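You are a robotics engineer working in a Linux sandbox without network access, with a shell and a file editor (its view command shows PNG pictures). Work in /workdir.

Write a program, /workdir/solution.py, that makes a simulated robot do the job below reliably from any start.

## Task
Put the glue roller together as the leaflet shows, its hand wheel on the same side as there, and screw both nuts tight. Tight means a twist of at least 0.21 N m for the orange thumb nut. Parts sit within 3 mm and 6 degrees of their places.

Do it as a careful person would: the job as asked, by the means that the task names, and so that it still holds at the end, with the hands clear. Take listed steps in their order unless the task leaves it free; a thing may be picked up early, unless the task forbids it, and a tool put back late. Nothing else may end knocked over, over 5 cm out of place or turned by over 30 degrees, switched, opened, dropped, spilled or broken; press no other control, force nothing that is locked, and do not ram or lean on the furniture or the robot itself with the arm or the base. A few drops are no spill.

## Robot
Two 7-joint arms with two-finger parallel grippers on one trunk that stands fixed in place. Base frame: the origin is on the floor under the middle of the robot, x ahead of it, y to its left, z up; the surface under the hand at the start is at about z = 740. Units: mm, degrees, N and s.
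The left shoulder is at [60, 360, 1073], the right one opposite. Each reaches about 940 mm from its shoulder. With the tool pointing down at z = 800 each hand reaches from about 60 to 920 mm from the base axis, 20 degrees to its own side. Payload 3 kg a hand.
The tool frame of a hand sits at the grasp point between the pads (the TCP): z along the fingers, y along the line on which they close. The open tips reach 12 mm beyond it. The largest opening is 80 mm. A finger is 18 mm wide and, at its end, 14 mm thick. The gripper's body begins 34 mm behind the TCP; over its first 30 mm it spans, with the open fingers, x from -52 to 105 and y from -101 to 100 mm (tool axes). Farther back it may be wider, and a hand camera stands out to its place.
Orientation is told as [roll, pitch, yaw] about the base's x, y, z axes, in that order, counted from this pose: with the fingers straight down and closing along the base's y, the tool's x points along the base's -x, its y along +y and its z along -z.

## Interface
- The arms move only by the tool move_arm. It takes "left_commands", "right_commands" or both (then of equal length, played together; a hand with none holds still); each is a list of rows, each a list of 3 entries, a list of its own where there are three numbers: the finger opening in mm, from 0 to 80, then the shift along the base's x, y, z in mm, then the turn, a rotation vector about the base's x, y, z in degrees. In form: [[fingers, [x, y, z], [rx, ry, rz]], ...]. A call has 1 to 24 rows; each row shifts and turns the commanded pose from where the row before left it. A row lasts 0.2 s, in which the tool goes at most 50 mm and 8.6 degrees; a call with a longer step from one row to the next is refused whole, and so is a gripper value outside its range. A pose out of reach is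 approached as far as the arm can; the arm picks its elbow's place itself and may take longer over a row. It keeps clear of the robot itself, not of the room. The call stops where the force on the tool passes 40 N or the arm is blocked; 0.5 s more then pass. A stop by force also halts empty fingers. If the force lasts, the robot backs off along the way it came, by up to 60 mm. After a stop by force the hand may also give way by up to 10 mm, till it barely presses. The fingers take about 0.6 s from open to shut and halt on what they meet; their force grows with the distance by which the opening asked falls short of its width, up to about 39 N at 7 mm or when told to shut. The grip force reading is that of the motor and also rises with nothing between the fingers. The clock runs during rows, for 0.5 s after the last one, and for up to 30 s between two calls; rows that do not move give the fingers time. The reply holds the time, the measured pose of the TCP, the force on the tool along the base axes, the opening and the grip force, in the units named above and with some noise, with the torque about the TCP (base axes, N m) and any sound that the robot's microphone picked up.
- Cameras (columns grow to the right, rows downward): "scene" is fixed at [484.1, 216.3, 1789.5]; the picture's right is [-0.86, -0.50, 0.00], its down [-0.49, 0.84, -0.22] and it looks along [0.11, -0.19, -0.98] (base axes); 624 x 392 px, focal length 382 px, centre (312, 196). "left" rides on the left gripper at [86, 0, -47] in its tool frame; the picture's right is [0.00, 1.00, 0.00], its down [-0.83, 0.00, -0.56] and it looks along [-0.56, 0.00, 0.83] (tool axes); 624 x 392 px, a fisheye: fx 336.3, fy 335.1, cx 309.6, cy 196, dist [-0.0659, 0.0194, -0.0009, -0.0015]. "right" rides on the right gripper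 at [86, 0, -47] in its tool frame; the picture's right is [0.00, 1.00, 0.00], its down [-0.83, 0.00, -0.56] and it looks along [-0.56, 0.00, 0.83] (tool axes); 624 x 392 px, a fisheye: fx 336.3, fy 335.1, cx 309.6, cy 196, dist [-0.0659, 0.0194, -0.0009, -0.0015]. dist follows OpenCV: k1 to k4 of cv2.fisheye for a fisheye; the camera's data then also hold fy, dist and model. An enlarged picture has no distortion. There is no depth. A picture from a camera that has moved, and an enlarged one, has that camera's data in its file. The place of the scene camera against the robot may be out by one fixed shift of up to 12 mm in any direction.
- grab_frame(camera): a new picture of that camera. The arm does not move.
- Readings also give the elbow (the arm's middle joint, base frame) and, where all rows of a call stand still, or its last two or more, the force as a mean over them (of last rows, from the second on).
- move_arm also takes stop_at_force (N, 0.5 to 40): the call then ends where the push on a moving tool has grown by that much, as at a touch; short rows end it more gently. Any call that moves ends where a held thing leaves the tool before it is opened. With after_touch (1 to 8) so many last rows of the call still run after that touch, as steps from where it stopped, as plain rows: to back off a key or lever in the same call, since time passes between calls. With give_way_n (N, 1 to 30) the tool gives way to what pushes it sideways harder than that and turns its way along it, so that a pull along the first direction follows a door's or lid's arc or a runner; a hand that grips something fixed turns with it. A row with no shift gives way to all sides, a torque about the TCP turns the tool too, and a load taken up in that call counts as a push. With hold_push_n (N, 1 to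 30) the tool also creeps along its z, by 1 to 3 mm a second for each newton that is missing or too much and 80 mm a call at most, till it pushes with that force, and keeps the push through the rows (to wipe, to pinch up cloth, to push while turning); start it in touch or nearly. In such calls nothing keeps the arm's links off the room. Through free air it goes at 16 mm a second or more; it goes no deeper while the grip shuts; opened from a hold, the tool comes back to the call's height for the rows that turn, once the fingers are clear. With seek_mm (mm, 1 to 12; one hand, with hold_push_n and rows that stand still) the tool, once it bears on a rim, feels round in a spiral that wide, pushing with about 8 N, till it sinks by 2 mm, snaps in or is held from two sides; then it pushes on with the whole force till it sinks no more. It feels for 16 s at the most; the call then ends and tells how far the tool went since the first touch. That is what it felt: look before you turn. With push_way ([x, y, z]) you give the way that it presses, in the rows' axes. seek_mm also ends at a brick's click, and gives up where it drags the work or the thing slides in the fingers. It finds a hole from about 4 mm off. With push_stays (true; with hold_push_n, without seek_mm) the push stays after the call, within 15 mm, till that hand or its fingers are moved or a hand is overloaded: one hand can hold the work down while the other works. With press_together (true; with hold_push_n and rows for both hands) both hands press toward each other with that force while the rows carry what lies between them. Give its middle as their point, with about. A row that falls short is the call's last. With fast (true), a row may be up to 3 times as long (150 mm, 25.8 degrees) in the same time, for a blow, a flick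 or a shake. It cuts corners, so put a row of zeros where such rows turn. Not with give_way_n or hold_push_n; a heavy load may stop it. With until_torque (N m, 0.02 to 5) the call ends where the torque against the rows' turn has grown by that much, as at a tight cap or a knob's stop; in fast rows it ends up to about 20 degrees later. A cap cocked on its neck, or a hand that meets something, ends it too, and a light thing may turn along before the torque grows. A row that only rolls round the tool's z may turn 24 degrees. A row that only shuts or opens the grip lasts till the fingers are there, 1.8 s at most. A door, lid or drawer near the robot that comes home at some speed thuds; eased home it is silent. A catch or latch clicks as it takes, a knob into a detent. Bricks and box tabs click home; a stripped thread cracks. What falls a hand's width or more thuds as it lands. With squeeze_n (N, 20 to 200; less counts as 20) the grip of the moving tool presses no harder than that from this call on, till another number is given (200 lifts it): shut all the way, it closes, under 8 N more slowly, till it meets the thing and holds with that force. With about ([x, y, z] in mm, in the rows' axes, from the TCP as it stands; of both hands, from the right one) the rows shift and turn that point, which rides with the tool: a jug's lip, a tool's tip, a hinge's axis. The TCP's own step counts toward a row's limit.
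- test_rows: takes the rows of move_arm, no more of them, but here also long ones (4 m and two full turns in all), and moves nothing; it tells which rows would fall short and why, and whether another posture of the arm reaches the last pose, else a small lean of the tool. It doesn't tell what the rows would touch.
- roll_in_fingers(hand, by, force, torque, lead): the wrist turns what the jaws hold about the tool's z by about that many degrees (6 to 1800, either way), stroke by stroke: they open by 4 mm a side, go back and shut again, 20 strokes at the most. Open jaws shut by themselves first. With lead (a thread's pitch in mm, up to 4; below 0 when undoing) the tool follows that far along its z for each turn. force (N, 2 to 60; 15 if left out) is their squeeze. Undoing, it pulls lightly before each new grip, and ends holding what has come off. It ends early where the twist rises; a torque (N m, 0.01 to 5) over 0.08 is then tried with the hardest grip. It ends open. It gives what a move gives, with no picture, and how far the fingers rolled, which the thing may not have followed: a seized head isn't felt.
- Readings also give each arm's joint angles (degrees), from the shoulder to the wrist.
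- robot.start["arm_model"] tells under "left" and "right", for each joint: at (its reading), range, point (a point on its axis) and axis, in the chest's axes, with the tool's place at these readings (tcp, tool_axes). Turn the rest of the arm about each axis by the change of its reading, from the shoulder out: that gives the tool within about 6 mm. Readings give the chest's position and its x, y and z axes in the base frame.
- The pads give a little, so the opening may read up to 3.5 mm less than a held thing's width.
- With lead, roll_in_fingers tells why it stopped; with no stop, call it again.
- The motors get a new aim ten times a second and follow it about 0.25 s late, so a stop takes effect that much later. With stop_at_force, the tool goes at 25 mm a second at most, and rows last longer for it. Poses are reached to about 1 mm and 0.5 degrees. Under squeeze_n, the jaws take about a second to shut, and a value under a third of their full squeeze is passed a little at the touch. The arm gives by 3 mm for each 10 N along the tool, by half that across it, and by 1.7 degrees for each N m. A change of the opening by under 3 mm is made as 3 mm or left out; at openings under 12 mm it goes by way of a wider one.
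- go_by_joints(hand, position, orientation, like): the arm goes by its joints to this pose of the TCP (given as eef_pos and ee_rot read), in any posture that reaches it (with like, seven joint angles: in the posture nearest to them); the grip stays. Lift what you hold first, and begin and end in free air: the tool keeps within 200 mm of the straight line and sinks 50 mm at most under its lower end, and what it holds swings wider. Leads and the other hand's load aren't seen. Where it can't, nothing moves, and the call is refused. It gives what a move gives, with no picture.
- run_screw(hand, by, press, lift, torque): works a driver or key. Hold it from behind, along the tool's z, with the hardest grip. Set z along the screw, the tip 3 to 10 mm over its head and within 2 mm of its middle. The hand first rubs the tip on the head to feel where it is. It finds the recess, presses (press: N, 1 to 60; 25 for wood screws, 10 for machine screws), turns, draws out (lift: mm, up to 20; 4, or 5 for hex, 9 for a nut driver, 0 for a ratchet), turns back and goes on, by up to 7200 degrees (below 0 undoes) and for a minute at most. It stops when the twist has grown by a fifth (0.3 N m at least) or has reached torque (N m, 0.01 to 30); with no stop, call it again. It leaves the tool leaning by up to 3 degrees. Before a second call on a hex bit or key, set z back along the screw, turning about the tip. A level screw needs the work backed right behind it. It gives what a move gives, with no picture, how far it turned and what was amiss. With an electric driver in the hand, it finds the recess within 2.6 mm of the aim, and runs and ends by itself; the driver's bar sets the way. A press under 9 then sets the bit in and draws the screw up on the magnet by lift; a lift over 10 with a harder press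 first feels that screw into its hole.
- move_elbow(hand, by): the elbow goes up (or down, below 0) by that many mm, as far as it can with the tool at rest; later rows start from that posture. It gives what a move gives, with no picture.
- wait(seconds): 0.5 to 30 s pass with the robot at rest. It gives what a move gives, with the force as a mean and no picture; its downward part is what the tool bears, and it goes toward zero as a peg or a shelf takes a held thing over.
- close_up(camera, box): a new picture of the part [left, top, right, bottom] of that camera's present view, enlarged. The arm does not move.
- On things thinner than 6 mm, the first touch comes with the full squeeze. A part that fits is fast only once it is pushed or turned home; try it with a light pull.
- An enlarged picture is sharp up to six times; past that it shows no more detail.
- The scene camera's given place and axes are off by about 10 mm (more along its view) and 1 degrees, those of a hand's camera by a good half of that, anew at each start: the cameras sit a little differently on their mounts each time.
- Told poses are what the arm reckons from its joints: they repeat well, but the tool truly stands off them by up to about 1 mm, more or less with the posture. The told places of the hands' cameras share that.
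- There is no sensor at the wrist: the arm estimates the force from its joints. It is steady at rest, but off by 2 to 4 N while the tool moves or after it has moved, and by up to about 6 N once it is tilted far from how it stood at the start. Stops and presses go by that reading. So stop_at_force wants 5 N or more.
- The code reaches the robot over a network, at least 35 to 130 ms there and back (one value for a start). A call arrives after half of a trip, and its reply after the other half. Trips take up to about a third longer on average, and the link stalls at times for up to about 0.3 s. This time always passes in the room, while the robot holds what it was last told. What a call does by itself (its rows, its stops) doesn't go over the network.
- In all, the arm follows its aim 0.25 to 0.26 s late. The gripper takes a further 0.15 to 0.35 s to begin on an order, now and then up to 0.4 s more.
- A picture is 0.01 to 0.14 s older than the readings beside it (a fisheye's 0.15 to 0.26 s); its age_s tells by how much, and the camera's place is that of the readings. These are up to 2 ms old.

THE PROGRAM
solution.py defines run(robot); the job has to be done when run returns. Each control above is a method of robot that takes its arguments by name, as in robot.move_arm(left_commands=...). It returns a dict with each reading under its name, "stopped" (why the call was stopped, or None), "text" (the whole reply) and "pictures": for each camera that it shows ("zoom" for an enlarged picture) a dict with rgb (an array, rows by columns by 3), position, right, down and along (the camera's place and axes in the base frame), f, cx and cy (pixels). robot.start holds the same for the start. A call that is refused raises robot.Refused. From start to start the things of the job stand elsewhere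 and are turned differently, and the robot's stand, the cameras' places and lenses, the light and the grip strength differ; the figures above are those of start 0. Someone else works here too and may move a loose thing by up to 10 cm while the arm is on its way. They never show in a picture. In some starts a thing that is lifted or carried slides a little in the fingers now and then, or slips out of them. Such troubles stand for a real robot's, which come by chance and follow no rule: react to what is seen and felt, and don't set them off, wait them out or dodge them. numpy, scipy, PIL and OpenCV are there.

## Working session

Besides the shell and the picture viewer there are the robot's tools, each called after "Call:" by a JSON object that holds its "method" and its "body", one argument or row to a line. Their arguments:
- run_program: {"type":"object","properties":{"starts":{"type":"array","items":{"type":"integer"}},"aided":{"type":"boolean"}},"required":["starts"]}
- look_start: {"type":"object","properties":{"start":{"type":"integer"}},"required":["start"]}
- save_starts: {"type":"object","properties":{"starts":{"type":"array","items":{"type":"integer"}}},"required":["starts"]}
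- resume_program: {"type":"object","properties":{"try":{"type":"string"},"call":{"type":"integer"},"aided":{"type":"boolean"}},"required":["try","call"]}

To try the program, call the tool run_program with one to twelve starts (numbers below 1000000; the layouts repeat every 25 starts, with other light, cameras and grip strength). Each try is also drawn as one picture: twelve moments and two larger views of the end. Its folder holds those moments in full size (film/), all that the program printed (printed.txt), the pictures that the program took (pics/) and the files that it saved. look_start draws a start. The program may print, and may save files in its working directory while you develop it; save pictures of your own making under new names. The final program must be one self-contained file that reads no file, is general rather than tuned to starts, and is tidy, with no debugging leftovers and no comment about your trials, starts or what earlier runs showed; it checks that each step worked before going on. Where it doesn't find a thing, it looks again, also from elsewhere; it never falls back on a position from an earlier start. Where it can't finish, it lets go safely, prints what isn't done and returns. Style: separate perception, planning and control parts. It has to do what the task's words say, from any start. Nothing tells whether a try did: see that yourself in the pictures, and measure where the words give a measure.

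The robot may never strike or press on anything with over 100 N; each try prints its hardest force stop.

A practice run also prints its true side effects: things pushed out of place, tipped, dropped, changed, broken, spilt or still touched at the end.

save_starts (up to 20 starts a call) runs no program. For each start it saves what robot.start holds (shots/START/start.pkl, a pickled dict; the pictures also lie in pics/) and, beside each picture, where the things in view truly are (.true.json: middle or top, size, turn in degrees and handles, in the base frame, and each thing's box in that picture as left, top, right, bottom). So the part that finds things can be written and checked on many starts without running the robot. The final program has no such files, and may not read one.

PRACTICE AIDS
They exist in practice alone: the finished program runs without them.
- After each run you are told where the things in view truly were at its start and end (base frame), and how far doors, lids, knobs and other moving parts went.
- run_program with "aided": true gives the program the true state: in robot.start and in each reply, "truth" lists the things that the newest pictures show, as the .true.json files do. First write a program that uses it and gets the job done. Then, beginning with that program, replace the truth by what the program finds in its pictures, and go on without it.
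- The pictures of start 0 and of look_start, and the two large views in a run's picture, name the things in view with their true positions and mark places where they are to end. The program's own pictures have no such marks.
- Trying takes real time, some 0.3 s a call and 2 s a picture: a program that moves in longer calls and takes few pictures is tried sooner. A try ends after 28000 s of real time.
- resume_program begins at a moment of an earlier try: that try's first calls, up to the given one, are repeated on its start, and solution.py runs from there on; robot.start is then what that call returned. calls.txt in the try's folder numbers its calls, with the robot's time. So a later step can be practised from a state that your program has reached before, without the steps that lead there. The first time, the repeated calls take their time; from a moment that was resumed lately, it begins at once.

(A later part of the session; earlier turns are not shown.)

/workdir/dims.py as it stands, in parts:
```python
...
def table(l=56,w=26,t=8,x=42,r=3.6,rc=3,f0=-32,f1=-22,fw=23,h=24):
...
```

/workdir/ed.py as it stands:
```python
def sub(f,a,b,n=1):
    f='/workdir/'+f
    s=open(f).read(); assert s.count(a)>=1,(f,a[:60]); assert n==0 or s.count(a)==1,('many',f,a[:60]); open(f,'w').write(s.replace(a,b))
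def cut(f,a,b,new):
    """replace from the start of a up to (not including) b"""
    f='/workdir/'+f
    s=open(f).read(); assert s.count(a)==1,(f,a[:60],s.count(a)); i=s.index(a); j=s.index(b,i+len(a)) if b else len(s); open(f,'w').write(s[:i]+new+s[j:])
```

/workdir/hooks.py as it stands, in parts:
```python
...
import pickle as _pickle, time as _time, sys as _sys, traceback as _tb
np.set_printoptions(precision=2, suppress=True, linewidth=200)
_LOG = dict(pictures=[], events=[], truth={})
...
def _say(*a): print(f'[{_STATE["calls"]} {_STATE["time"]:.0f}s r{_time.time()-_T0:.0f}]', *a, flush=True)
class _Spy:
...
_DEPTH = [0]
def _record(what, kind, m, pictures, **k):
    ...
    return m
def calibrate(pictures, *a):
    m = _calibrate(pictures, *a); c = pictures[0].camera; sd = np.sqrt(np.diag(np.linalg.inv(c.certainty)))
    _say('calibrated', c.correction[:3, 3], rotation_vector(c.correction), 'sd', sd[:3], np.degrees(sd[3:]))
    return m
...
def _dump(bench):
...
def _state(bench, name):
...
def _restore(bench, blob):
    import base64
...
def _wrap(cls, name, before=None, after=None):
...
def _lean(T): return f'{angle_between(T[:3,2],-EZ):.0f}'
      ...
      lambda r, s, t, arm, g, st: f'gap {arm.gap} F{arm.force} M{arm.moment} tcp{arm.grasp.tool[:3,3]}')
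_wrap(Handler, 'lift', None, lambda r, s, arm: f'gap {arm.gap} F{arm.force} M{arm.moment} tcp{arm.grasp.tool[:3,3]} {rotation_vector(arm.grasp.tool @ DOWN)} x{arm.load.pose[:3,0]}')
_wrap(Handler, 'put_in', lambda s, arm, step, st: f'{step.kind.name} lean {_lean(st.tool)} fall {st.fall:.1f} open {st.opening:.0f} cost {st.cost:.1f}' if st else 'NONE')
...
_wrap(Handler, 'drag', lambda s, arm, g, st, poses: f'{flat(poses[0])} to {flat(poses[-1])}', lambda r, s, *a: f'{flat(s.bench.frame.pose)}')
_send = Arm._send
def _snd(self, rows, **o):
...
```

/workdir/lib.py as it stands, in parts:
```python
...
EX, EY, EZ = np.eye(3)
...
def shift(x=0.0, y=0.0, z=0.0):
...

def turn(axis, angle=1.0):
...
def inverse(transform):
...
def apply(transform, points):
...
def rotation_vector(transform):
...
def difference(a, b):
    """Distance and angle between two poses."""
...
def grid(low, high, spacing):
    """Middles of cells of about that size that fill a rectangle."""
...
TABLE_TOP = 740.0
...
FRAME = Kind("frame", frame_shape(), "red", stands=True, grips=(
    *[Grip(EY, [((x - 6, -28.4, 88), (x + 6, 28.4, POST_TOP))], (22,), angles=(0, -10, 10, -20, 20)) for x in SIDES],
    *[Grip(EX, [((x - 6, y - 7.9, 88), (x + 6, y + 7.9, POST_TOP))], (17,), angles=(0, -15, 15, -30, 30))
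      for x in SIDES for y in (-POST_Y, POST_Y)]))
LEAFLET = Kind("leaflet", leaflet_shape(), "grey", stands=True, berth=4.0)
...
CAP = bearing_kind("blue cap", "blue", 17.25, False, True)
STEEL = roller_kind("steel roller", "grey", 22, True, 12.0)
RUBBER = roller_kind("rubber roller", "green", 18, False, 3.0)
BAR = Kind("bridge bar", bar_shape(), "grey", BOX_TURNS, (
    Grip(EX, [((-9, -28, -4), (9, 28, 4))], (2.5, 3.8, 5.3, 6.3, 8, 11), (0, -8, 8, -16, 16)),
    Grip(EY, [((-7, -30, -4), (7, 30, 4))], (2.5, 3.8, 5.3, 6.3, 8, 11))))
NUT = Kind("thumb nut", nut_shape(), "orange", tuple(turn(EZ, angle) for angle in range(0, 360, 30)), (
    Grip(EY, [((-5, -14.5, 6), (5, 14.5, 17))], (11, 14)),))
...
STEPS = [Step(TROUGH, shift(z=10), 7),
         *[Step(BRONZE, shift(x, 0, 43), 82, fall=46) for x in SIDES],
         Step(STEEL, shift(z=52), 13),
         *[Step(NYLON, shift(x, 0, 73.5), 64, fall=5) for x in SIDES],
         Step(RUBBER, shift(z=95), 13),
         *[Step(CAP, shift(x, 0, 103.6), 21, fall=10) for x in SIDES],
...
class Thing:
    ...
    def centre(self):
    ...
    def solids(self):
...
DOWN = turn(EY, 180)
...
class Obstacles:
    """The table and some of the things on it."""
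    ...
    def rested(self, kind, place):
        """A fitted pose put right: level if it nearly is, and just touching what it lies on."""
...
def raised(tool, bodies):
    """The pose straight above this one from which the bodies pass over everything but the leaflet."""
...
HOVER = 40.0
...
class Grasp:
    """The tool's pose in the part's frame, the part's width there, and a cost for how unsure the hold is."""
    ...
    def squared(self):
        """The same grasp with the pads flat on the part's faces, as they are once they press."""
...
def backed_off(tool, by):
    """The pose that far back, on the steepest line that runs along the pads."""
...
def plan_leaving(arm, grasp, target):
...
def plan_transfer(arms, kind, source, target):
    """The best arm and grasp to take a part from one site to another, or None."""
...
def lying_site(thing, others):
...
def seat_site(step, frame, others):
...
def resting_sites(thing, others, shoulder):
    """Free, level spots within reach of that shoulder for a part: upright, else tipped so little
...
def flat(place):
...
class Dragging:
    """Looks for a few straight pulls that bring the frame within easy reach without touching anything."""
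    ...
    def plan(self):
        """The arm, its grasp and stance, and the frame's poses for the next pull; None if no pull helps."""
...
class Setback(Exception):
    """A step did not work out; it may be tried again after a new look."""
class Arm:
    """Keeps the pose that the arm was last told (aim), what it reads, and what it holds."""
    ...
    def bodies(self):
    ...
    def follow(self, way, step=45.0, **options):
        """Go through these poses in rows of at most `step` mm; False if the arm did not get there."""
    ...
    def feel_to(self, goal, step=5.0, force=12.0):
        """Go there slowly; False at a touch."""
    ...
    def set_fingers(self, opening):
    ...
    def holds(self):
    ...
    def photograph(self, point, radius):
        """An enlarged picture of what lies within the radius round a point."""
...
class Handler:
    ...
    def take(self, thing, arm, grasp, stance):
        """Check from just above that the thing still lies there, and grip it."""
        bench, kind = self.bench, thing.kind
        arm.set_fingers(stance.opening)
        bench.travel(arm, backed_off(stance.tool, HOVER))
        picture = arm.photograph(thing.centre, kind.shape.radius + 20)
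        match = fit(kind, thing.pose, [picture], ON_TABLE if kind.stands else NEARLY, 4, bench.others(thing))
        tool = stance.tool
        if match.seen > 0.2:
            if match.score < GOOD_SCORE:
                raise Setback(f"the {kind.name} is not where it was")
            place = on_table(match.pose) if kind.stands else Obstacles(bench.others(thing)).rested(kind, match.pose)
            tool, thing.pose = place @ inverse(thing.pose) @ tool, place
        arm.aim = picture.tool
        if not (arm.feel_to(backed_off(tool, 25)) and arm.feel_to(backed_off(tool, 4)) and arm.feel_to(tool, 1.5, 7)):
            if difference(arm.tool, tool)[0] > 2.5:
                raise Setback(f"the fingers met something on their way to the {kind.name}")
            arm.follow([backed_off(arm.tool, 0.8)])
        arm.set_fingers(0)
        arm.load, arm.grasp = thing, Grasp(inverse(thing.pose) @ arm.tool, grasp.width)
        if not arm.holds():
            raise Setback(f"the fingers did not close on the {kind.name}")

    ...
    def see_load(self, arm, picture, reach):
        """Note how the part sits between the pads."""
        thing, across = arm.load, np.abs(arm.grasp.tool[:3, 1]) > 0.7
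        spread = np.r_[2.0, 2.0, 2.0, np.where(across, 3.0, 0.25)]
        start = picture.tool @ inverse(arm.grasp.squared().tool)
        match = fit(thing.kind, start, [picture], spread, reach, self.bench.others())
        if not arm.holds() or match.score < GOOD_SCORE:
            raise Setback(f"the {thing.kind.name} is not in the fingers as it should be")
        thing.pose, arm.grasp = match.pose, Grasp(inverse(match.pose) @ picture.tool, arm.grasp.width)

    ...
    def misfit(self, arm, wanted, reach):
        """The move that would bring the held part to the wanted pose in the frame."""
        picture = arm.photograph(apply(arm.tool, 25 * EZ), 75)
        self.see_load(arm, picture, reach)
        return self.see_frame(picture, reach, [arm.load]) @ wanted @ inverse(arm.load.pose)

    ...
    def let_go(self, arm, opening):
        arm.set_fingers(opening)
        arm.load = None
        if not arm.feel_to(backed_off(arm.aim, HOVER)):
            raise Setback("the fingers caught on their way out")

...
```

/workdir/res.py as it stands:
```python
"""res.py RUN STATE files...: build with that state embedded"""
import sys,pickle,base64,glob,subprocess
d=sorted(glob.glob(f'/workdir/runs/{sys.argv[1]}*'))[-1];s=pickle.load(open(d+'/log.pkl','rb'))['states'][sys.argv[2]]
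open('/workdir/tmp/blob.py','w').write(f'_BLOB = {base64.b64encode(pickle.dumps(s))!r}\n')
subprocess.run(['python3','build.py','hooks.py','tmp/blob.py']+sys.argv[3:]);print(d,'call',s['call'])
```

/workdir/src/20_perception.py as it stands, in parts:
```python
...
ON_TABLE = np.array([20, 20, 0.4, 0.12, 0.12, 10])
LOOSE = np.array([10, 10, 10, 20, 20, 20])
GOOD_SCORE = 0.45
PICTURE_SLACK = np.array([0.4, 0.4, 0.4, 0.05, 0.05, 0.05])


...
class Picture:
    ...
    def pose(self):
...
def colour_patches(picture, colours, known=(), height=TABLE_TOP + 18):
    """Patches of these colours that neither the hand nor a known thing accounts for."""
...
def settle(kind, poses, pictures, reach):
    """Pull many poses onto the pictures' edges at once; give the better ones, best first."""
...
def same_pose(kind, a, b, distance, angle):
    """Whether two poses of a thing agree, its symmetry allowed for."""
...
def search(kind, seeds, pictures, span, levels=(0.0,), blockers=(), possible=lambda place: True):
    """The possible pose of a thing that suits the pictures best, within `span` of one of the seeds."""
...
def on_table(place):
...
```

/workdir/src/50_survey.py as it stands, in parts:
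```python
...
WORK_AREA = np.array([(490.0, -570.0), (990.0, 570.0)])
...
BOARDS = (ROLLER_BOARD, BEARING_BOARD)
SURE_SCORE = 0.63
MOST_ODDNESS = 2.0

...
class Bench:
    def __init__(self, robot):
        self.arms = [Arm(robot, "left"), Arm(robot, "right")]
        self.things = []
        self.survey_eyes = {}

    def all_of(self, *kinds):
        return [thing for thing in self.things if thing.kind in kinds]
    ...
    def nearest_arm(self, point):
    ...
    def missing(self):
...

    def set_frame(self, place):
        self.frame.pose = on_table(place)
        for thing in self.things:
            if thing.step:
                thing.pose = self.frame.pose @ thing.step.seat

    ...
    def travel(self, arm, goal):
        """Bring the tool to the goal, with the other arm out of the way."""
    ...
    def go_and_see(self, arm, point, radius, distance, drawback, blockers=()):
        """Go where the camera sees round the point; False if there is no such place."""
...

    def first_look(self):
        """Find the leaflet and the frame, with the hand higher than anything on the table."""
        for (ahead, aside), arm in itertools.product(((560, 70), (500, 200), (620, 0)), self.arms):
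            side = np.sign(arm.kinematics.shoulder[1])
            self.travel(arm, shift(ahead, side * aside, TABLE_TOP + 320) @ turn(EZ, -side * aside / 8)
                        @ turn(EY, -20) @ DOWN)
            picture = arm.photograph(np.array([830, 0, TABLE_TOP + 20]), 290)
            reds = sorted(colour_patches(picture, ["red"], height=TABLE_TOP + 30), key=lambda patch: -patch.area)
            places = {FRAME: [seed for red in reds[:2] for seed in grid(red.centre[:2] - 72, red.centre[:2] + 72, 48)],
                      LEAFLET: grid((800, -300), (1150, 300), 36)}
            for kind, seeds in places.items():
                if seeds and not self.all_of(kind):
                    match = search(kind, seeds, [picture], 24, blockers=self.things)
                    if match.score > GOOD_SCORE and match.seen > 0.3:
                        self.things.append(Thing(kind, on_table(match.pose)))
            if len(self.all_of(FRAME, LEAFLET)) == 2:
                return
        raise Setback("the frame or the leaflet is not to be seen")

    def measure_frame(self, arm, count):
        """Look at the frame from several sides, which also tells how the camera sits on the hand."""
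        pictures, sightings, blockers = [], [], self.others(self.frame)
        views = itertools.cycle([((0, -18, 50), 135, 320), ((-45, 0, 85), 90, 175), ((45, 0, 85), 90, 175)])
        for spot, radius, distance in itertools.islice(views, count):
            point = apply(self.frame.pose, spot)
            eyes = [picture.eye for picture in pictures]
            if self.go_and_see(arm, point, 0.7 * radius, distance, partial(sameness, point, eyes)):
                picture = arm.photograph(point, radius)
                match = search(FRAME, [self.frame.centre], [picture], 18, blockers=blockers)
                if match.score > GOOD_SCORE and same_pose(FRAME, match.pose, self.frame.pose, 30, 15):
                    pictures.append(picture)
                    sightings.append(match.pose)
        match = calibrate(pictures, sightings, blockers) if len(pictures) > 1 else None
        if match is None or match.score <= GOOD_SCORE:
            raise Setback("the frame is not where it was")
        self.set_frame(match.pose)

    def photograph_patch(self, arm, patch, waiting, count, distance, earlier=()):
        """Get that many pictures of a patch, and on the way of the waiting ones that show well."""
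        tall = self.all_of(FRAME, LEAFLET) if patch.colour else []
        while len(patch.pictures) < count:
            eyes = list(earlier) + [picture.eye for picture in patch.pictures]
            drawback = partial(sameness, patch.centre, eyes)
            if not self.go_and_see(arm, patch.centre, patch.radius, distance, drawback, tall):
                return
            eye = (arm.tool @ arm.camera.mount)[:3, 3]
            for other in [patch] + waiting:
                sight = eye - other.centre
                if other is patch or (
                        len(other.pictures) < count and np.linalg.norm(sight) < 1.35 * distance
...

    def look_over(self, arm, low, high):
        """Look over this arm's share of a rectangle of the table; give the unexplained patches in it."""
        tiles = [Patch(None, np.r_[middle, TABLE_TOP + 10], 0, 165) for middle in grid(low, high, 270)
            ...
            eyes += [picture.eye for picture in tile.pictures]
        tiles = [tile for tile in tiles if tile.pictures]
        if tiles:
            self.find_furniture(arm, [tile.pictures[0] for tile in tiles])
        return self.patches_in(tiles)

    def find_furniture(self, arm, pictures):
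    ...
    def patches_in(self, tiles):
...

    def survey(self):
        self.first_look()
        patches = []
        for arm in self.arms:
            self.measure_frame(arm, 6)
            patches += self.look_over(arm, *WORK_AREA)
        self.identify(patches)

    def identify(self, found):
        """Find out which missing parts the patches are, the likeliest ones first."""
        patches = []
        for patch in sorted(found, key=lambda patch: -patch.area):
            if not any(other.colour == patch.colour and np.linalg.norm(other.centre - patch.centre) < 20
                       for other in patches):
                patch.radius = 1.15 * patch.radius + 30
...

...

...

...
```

```bash
cd /workdir && cat > src/60_handling.py <<'E'


# ======================================================================================
# Handling: taking a part, lining it up by sight, putting it in or down
# ======================================================================================
LINED_UP = 0.45
TOUCH = 6.0


class Handler:
    def __init__(self, bench):
        self.bench = bench

    def take(self, thing, arm, grasp, stance):
        """Check from just above that the thing still lies there, and grip it."""
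        bench, kind = self.bench, thing.kind
        arm.set_fingers(stance.opening)
        bench.travel(arm, backed_off(stance.tool, HOVER))
        picture = arm.photograph(thing.centre, kind.shape.radius + 20)
        match = best_fit(kind, [thing.pose], picture, ON_TABLE if kind.stands else NEARLY, bench.others(thing),
                         (1.5, 4))
        tool = stance.tool
        if match.seen > 0.2:
            if match.score < GOOD_SCORE:
                raise Setback(f"the {kind.name} is not where it was")
            place = on_table(match.pose) if kind.stands else Obstacles(bench.others(thing)).rested(kind, match.pose)
            tool, thing.pose = place @ inverse(thing.pose) @ tool, place
        arm.aim = picture.tool
        if not (arm.feel_to(backed_off(tool, 25)) and arm.feel_to(backed_off(tool, 4)) and arm.feel_to(tool, 1.5, 7)):
            if difference(arm.tool, tool)[0] > 2.5:
                arm.feel_to(backed_off(arm.aim, HOVER))
                raise Setback(f"the fingers met something on their way to the {kind.name}")
            arm.follow([backed_off(arm.tool, 0.8)])
        arm.set_fingers(0)
        arm.load, arm.grasp = thing, Grasp(inverse(thing.pose) @ arm.tool, grasp.width)
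        if not arm.holds():
            self.let_go(arm, stance.opening)
            raise Setback(f"the fingers did not close on the {kind.name}")

    def pick_up(self, thing, transfer):
        arm = transfer.arm
        self.take(thing, arm, transfer.grasp, transfer.take)
        start = arm.tool
        try:
            if not (arm.follow([shift(z=6) @ arm.aim], 2) and arm.follow([shift(z=HOVER - 6) @ arm.aim], 10)):
                raise Setback(f"the {thing.kind.name} did not come up")
            self.see_load(arm, arm.photograph(apply(arm.tool, 15 * EZ), thing.kind.shape.radius + 25))
        except Setback:
            if arm.gap > 2:
                arm.feel_to(start, 4, TOUCH)
                self.let_go(arm, min(arm.gap + 8, transfer.take.opening))
            raise

    def see_load(self, arm, picture):
        """Note how the part sits between the pads, where it may have slid or swung."""
        thing, blockers = arm.load, self.bench.others()
        if not arm.holds():
            raise Setback(f"the {thing.kind.name} has left the fingers")
        spread = np.r_[2.0, 2.0, 2.0, np.where(np.abs(arm.grasp.tool[:3, 1]) > 0.7, 3.0, 0.25)]
        in_hand = inverse(arm.grasp.squared().tool)
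        match = best_fit(thing.kind, [picture.tool @ in_hand], picture, spread, blockers)
        if match.score < SURE_SCORE - 0.08:
            slips = itertools.product((0, -5, 5), (0, 5, 10), (0, -10, 10, -22, 22))
            starts = [picture.tool @ shift(x, 0, z) @ turn(EY, angle) @ in_hand for x, z, angle in slips]
            match = best_fit(thing.kind, [match.pose] + starts, picture, spread, blockers, (2.0,))
        if match.score < GOOD_SCORE:
            raise Setback(f"the {thing.kind.name} is not in the fingers as it should be")
        thing.pose, arm.grasp = match.pose, Grasp(inverse(match.pose) @ picture.tool, arm.grasp.width)

    def misfit(self, arm, wanted):
        """The move that would bring the held part to the wanted pose in the frame."""
        picture = arm.photograph(apply(arm.tool, 25 * EZ), 75)
        self.see_load(arm, picture)
        return self.bench.see_frame(picture, [arm.load]) @ wanted @ inverse(arm.load.pose)

    def line_up(self, arm, step):
        """Bring the held part over its seat, correcting by sight; give the stance and the way left to go."""
        bench, thing, planned = self.bench, arm.load, None
        for count in range(7):
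            if planned is None or max(difference(planned.tool, arm.grasp.tool) / np.array([1.5, 3])) > 1:
                planned, stance = arm.grasp, plan_leaving(arm, arm.grasp, seat_site(step, bench.frame, bench.others()))
                if stance is None:
                    raise Setback(f"the {thing.kind.name} can't go in as it is held")
                entry = inverse(bench.frame.pose) @ shift(z=step.entry) @ stance.rest
                bench.travel(arm, raised(shift(z=step.entry) @ stance.rest @ planned.tool, arm.bodies()))
                move = self.misfit(arm, entry)
                continue
            goal = move @ arm.aim
            if not arm.follow([shift(z=max(arm.aim[2, 3] - goal[2, 3], 0)) @ goal], 5) or not arm.feel_to(goal):
                raise Setback(f"the {thing.kind.name} met something above its place")
            move = self.misfit(arm, entry)
            corners = apply(thing.pose, thing.solids.corners)
            lower = corners[corners[:, 2] < corners[:, 2].min() + 8]
            miss = np.abs(apply(move, lower) - lower)[:, :2].max() / (1 + thing.kind.shape.radius // 40)
            if miss < LINED_UP + 0.06 * count:
                return stance, thing.pose[2, 3] - (move @ thing.pose)[2, 3] + step.entry - stance.fall
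        raise Setback(f"the {thing.kind.name} could not be lined up")

    def lower(self, arm, depth, beyond):
        """Sink by that much and a little more, slowly at both ends; give how much of the depth is left."""
        start, level, end = arm.aim, arm.tool[2, 3], depth + beyond
        for until, step in ((min(end, 7), 1.0), (depth - 3, 4.0), (end, 1.0)):
            if start[2, 3] - until < arm.aim[2, 3] - 0.2 and not arm.feel_to(shift(z=-until) @ start, step, TOUCH):
                break
        return depth - (level - arm.tool[2, 3])

    def let_go(self, arm, opening):
        arm.set_fingers(opening)
        arm.load = None
        if not arm.feel_to(backed_off(arm.aim, HOVER)):
            raise Setback("the fingers caught on their way out")

    def put_in(self, arm, step):
        """Lower the held part onto its seat; where it sticks, draw it back and line it up anew."""
        thing = arm.load
        for _ in range(4):
            stance, depth = self.line_up(arm, step)
            start = arm.tool
            left = self.lower(arm, depth, 0.0 if stance.fall else 1.5 + 0.3 * thing.kind.weight)
            if not arm.holds():
                raise Setback(f"the {thing.kind.name} has left the fingers")
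            if left < 1.7:
                self.let_go(arm, stance.opening)
                thing.pose = stance.rest
                return
            arm.feel_to(start, 3, 20)
        raise Setback(f"the {thing.kind.name} sticks on its way in")

    def put_down(self, arm, sites):
        """Set the held part down on the first of these sites that allows it."""
        thing = arm.load
        stance = next(filter(None, (plan_leaving(arm, arm.grasp, site) for site in sites)), None)
        if stance is None:
            raise Setback(f"there is no room to put the {thing.kind.name} down")
        self.bench.travel(arm, shift(z=15) @ stance.tool)
        self.lower(arm, 15.0, 0.0 if stance.fall else 1.5 + 0.3 * thing.kind.weight)
        thing.pose = stance.rest
        self.let_go(arm, stance.opening)

    def drag(self, arm, grasp, stance, poses):
        frame = self.bench.frame
        self.take(frame, arm, grasp, stance)
        arm.load, start = None, arm.aim
        way = [pose(start[:3, 3] - (poses[0] @ grasp.tool)[:3, 3]) @ place @ grasp.tool for place in poses[1:]]
        arm.follow(way, 5.0, stop_at_force=32)
        self.bench.set_frame(arm.tool @ inverse(arm.grasp.tool))
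        self.let_go(arm, stance.opening)
        self.bench.measure_frame(arm, 3)
E
cat > src/70_job.py <<'E'


# ======================================================================================
# The job
# ======================================================================================
class Job:
    def __init__(self, robot):
        self.bench = Bench(robot)
        self.handler = Handler(self.bench)
        self.handled = None

    def persist(self, action, tries):
        """Repeat an action till it says that it is done, putting things straight after each setback."""
        upset = False
        for _ in range(tries):
            try:
                if upset:
                    self.recover()
                upset = False
                if action():
                    return
            except Setback as setback:
                print(f"Setback: {setback}.")
                upset = True
        raise Setback("too many tries")

    def recover(self):
        self.free_hands()
        self.bench.forget(self.handled)
        self.handled = None
        if self.bench.all_of(FRAME):
            self.bench.check_frame()

    def free_hands(self):
        bench = self.bench
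        for arm in bench.arms:
            arm.settle()
            if arm.load and arm.gap > 2:
                self.handler.put_down(arm, resting_sites(arm.load, bench.others(), arm.kinematics.shoulder))
            elif arm.load:
                arm.load.pose, arm.load = arm.tool, None

    def arm_for(self, *kinds):
        return self.bench.nearest_arm(np.mean([thing.centre for thing in self.bench.all_of(*kinds)], 0))

    def bring_frame_near(self):
        """Give the frame one pull toward the robot; True once no pull helps any more."""
        bench = self.bench
        pull = Dragging(bench.frame, bench.others(bench.frame), self.arm_for(NUT, BAR, CAP),
                        self.arm_for(STEEL, RUBBER)).plan()
        if pull:
            self.handler.drag(*pull)
        return pull is None

    def advance(self, step):
        """Take a part to its seat or, where that can't be done in one go, to a better place; True once seated."""
        bench, handler = self.bench, self.handler
        loose = bench.loose(step.kind)
        plans = {thing: plan_transfer(bench.arms, step.kind, lying_site(thing, bench.others(thing)),
                                      seat_site(step, bench.frame, bench.others(thing))) for thing in loose}
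        thing = self.handled = min(loose, key=lambda thing: plans[thing].cost if plans[thing] else np.inf)
        if plans[thing] is None:
            self.restage(thing)
            return False
        handler.pick_up(thing, plans[thing])
        handler.put_in(plans[thing].arm, step)
        seated = bench.inspect(plans[thing].arm, thing, step)
        self.handled = None
        return seated

    def restage(self, thing):
        bench, others = self.bench, self.bench.others(thing)
        for site in resting_sites(thing, others, bench.nearest_arm(thing.centre).kinematics.shoulder):
            if plan := plan_transfer(bench.arms, thing.kind, lying_site(thing, others), site):
                self.handler.pick_up(thing, plan)
                self.handler.put_down(plan.arm, [site])
                bench.forget(thing)
                return
        raise Setback(f"there is no way to take the {thing.kind.name}")
E
cat > tmp/e.py <<'E'
from ed import *
sub('src/20_perception.py','''LOOSE = np.array([10, 10, 10, 20, 20, 20])
GOOD_SCORE = 0.45
''','''LOOSE = np.array([10, 10, 10, 20, 20, 20])
NEARLY = np.array([3, 3, 3, 3, 3, 3])
GOOD_SCORE, SURE_SCORE = 0.45, 0.63
''')
sub('src/50_survey.py','SURE_SCORE = 0.63\n','')
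sub('src/50_survey.py','''        self.survey_eyes = {}
''','''        self.survey_eyes = {}
        self.last_seen = {}
''')
sub('src/50_survey.py','''    def set_frame(self, place):''','''    def forget(self, thing):
        """Take a part's place as unknown, so that it will be looked for."""
        if thing in self.things and not thing.step:
            self.things.remove(thing)
            self.last_seen[thing.kind] = thing.centre

    def loose(self, kind):
        """The parts of a kind that are not yet seated; a missing one is sought near its last place, then all over."""
        areas = [WORK_AREA] * 2
        if kind in self.last_seen:
            spot = np.clip(self.last_seen[kind][:2], WORK_AREA[0] + 80, WORK_AREA[1] - 80)
            areas = [(spot - 135, spot + 135)] * 2 + areas
        for area in areas:
            if kind in self.missing():
                self.identify([patch for arm in sorted(self.arms, key=self.is_parked)
                               for patch in self.patches_in(self.look_over(arm, *area))])
        things = [thing for thing in self.all_of(kind) if not thing.step]
        if not things:
            raise Setback(f"the {kind.name} is nowhere to be seen")
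        return things

    def set_frame(self, place):''')
sub('src/50_survey.py','''    def photograph_patch(self''','''    def check_frame(self):
        """Make sure of the frame's place, and find it anew if it has been moved."""
        try:
            self.measure_frame(self.nearest_arm(self.frame.centre), 3)
        except Setback:
            self.set_frame(self.first_look(FRAME)[FRAME])
            self.measure_frame(self.nearest_arm(self.frame.centre), 3)

    def see_frame(self, picture, blockers=()):
        """The frame's pose as this picture shows it."""
        match = best_fit(FRAME, [self.frame.pose], picture, ON_TABLE, self.others(self.frame) + list(blockers), (1, 4))
        if match.score < GOOD_SCORE:
            raise Setback("the frame is not where it was")
        self.set_frame(match.pose)
        return match.pose

    def inspect(self, arm, thing, step):
        """Look whether a part that was put in has reached its seat, and note where it is."""
        kind, others = thing.kind, self.others(thing)
        if not self.go_and_see(arm, thing.centre, 0, 230, partial(hidden_share, thing, Obstacles(others))):
            raise Setback(f"the {kind.name} can't be looked at")
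        picture = arm.photograph(thing.centre, kind.shape.radius + 45)
        seat = self.see_frame(picture) @ step.seat
        match = best_fit(kind, [shift(z=height) @ seat for height in (0, 3, 6, *range(10, int(step.entry), 5))],
                         picture, NEARLY, others, (1.5,))
        if match.score < GOOD_SCORE:
            raise Setback(f"the {kind.name} is not to be seen at its seat")
        if same_pose(kind, match.pose, seat, 2.2, 4):
            thing.step, thing.pose = step, self.frame.pose @ step.seat
        else:
            thing.pose = match.pose
        return thing.step is step

    def photograph_patch(self''')
cut('src/50_survey.py','    def first_look(self):','    def measure_frame(','''    def first_look(self, *kinds):
        """Find the leaflet or the frame, with the hand higher than anything on the table."""
        found = {}
        for (ahead, aside), arm in itertools.product(((560, 70), (500, 200), (620, 0)), self.arms):
            side = np.sign(arm.kinematics.shoulder[1])
            self.travel(arm, shift(ahead, side * aside, TABLE_TOP + 320) @ turn(EZ, -side * aside / 8)
                        @ turn(EY, -20) @ DOWN)
            picture = arm.photograph(np.array([830, 0, TABLE_TOP + 20]), 290)
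            reds = sorted(colour_patches(picture, ["red"], height=TABLE_TOP + 30), key=lambda patch: -patch.area)
            places = {FRAME: [seed for red in reds[:2] for seed in grid(red.centre[:2] - 72, red.centre[:2] + 72, 48)],
                      LEAFLET: grid((800, -300), (1150, 300), 36)}
            for kind in kinds:
                if places[kind] and kind not in found:
                    match = search(kind, places[kind], [picture], 24, blockers=[Thing(*item) for item in found.items()])
                    if match.score > GOOD_SCORE and match.seen > 0.3:
                        found[kind] = on_table(match.pose)
            if len(found) == len(kinds):
                return found
        raise Setback(f"the {' or the '.join(kind.name for kind in kinds)} is not to be seen")

''')
sub('src/50_survey.py','''        """Look over this arm's share of a rectangle of the table; give the unexplained patches in it."""''','''        """Photograph this arm's share of a rectangle of the table, tile by tile, from a new side each time."""''')
sub('src/50_survey.py','''        tiles = [tile for tile in tiles if tile.pictures]
        if tiles:
            self.find_furniture(arm, [tile.pictures[0] for tile in tiles])
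        return self.patches_in(tiles)
''','''        return [tile for tile in tiles if tile.pictures]
''')
cut('src/50_survey.py','    def survey(self):','    def identify(','''    def survey(self):
        self.things = [Thing(*item) for item in self.first_look(FRAME, LEAFLET).items()]
        for again in (False, True):
            patches = []
            for arm in self.arms if self.missing() else ():
                if not again:
                    self.measure_frame(arm, 6)
                if tiles := self.look_over(arm, *WORK_AREA):
                    self.find_furniture(arm, [tile.pictures[0] for tile in tiles])
                    patches += self.patches_in(tiles)
            self.identify(patches)
        return True

''')
cut('hooks.py',"_wrap(Handler, 'lift'","_send = Arm._send",'''_wrap(Handler, 'pick_up', None, lambda r, s, t, p: f'gap {p.arm.gap} F{p.arm.force} M{p.arm.moment} tcp{p.arm.grasp.tool[:3,3]} {rotation_vector(p.arm.grasp.tool @ DOWN)} x{t.pose[:3,0]}')
_wrap(Handler, 'line_up', None, lambda r, s, arm, step: f'{step.kind.name} lean {_lean(r[0].tool)} fall {r[0].fall:.1f} open {r[0].opening:.0f} cost {r[0].cost:.1f} depth {r[1]:.1f}')
_wrap(Handler, 'put_down', lambda s, arm, st: arm.load.kind.name, lambda r, s, arm, st: f'{arm.tool[:3,3]}')
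_wrap(Handler, 'misfit', None, lambda m, s, arm, *a: f'{apply(m, arm.load.centre) - arm.load.centre} {rotation_vector(m)}')
_wrap(Handler, 'lower', None, lambda r, s, arm, d, b: f'{d:.1f} left {r:.1f} F{arm.force}')
_wrap(Handler, 'drag', lambda s, arm, g, st, poses: f'{flat(poses[0])} to {flat(poses[-1])}', lambda r, s, *a: f'{flat(s.bench.frame.pose)}')
_wrap(Bench, 'inspect', None, lambda r, s, arm, t, step: f'{t.kind.name} {r}')
''')
sub('hooks.py',"def calibrate(pictures, *a):",'''_best_fit = best_fit
def best_fit(kind, starts, picture, *a, **k):
    _DEPTH[0] += 1
    try: m = _best_fit(kind, starts, picture, *a, **k)
    finally: _DEPTH[0] -= 1
    d = inverse(starts[0]) @ m.pose
    _record('best', kind, m, [picture], start=starts[0].copy(), note=f'n{len(starts)} moved {d[:3,3]} {rotation_vector(d)}')
    return m
def calibrate(pictures, *a):''')
sub('hooks.py',"np.set_printoptions(precision=2,","np.set_printoptions(precision=1,")
E
python3 tmp/e.py
cat > ex_job.py <<'E'
def run(robot):
    job = Job(_Spy(robot)); bench = job.bench
    try:
        if '_BLOB' in globals(): _restore(bench, _BLOB)
        else: job.persist(bench.survey, 3)
        _state(bench, 'surveyed')
        if not any(t.step for t in bench.things): job.persist(job.bring_frame_near, 7)
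        _state(bench, 'dragged')
        for k, step in enumerate(STEPS[:11]):
            if any(t.step is step for t in bench.things): continue
            job.persist(partial(job.advance, step), 4)
            _state(bench, f'step{k}')
    except Exception:
        _tb.print_exc(file=_sys.stdout, limit=-3)
    _dump(bench)
    print(' ' * 2000)
    _say('done', sum(bool(t.step) for t in bench.things))
E
./py res.py 017 dragged ex_job.py && python3 -m pyflakes lib.py
```

```text
/workdir/runs/017_start10 call 106
python3.13: No module named pyflakes
```

Call:
{"method": "resume_program", "body": {
  "try": "017_start10",
  "call": 106
}}

```text
start 10: the program ran to its end; ended at 894 s after 385 calls; force stops 0; side effects: none; picture: runs/018_start10/film.png
truly, at the start (base frame, mm): glue roller frame middle [746.0, -38.0, 804.0], turned -93.0 degrees; glue trough middle [621.0, 350.0, 763.0], turned -135.0 degrees; steel glue roller middle [805.0, 252.0, 778.0], turned -94.0 degrees; rubber pressure roller middle [718.0, 270.0, 772.0], turned -94.0 degrees; bronze bottom bearing middle [684.0, -249.0, 757.0], turned 119.0 degrees; tall nylon bearing middle [857.0, -61.0, 761.0], turned 43.0 degrees; blue cap bearing middle [857.0, -248.0, 750.0], turned 4.0 degrees; bridge bar middle [729.0, -322.0, 752.0], turned -123.0 degrees; bronze bottom bearing middle [566.0, -344.0, 753.0], turned -167.0 degrees; tall nylon bearing middle [778.0, -247.0, 769.0], turned -143.0 degrees; blue cap bearing middle [878.0, -353.0, 749.0], turned 76.0 degrees; bridge bar middle [713.0, -383.0, 752.0], turned -90.0 degrees; feed table middle [620.0, -228.0, 760.0], turned -90.0 degrees; orange thumb nut middle [620.0, -330.0, 756.0], turned -90.0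 degrees; orange thumb nut middle [597.0, -423.0, 752.0], turned -16.0 degrees; roller board middle [715.0, 260.0, 761.0], turned -94.0 degrees
truly, at the end (base frame, mm): glue roller frame middle [675.0, -8.0, 804.0], turned -62.0 degrees; glue trough middle [691.0, 0.0, 765.0], turned -62.0 degrees; steel glue roller middle [697.0, -11.0, 792.0], turned -61.0 degrees; rubber pressure roller middle [692.0, 0.0, 835.0], turned -62.0 degrees; bronze bottom bearing middle [657.0, 65.0, 783.0], turned -62.0 degrees; tall nylon bearing middle [726.0, -63.0, 813.0], turned 118.0 degrees; blue cap bearing middle [726.0, -63.0, 844.0], turned -62.0 degrees; bridge bar middle [729.0, -322.0, 752.0], turned -123.0 degrees; bronze bottom bearing middle [726.0, -63.0, 783.0], turned -62.0 degrees; tall nylon bearing middle [657.0, 64.0, 813.0], turned 118.0 degrees; blue cap bearing middle [657.0, 64.0, 844.0], turned 118.0 degrees; bridge bar middle [713.0, -383.0, 752.0], turned -90.0 degrees; feed table middle [620.0, -228.0, 760.0], turned -90.0 degrees; orange thumb nut middle [620.0, -330.0, 756.0], turned -90.0 degrees; orange thumb nut middle [597.0, -423.0, 752.0], turned -16.0 degrees; bearing board middle [708.0, -290.0, 744.0], turned -90.0 degrees
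78 seen 0.75 tint 1.00 [728.1 -62.4 841.1] [  1.    2.2 -61.2] n6 moved [-0.1  1.4 -2.2] [0.9 2.3 0.4]
[491 894s r490] inspect -> blue cap False
Setback: there is no way to take the blue cap.
Traceback (most recent call last):
  File "solution.py", line 2275, in run
    job.persist(partial(job.advance, step), 4)
    ~~~~~~~~~~~^^^^^^^^^^^^^^^^^^^^^^^^^^^^^^^
  File "solution.py", line 2091, in persist
    raise Setback("too many tries")
<run_path>.Setback: too many tries
                                                                                                                                                                                                                                                                                                                                                                                                                                                                                                                                                                                                                                                                                                                                                                                                                                                                                                                                                                                                                                                                                                                                                                                                                                                                                                                                                                                                                                                                                                                                                                                                                                                                                                                                                                                                                                                                                                                                                                                                    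                                                                            
[491 894s r493] done 8
```

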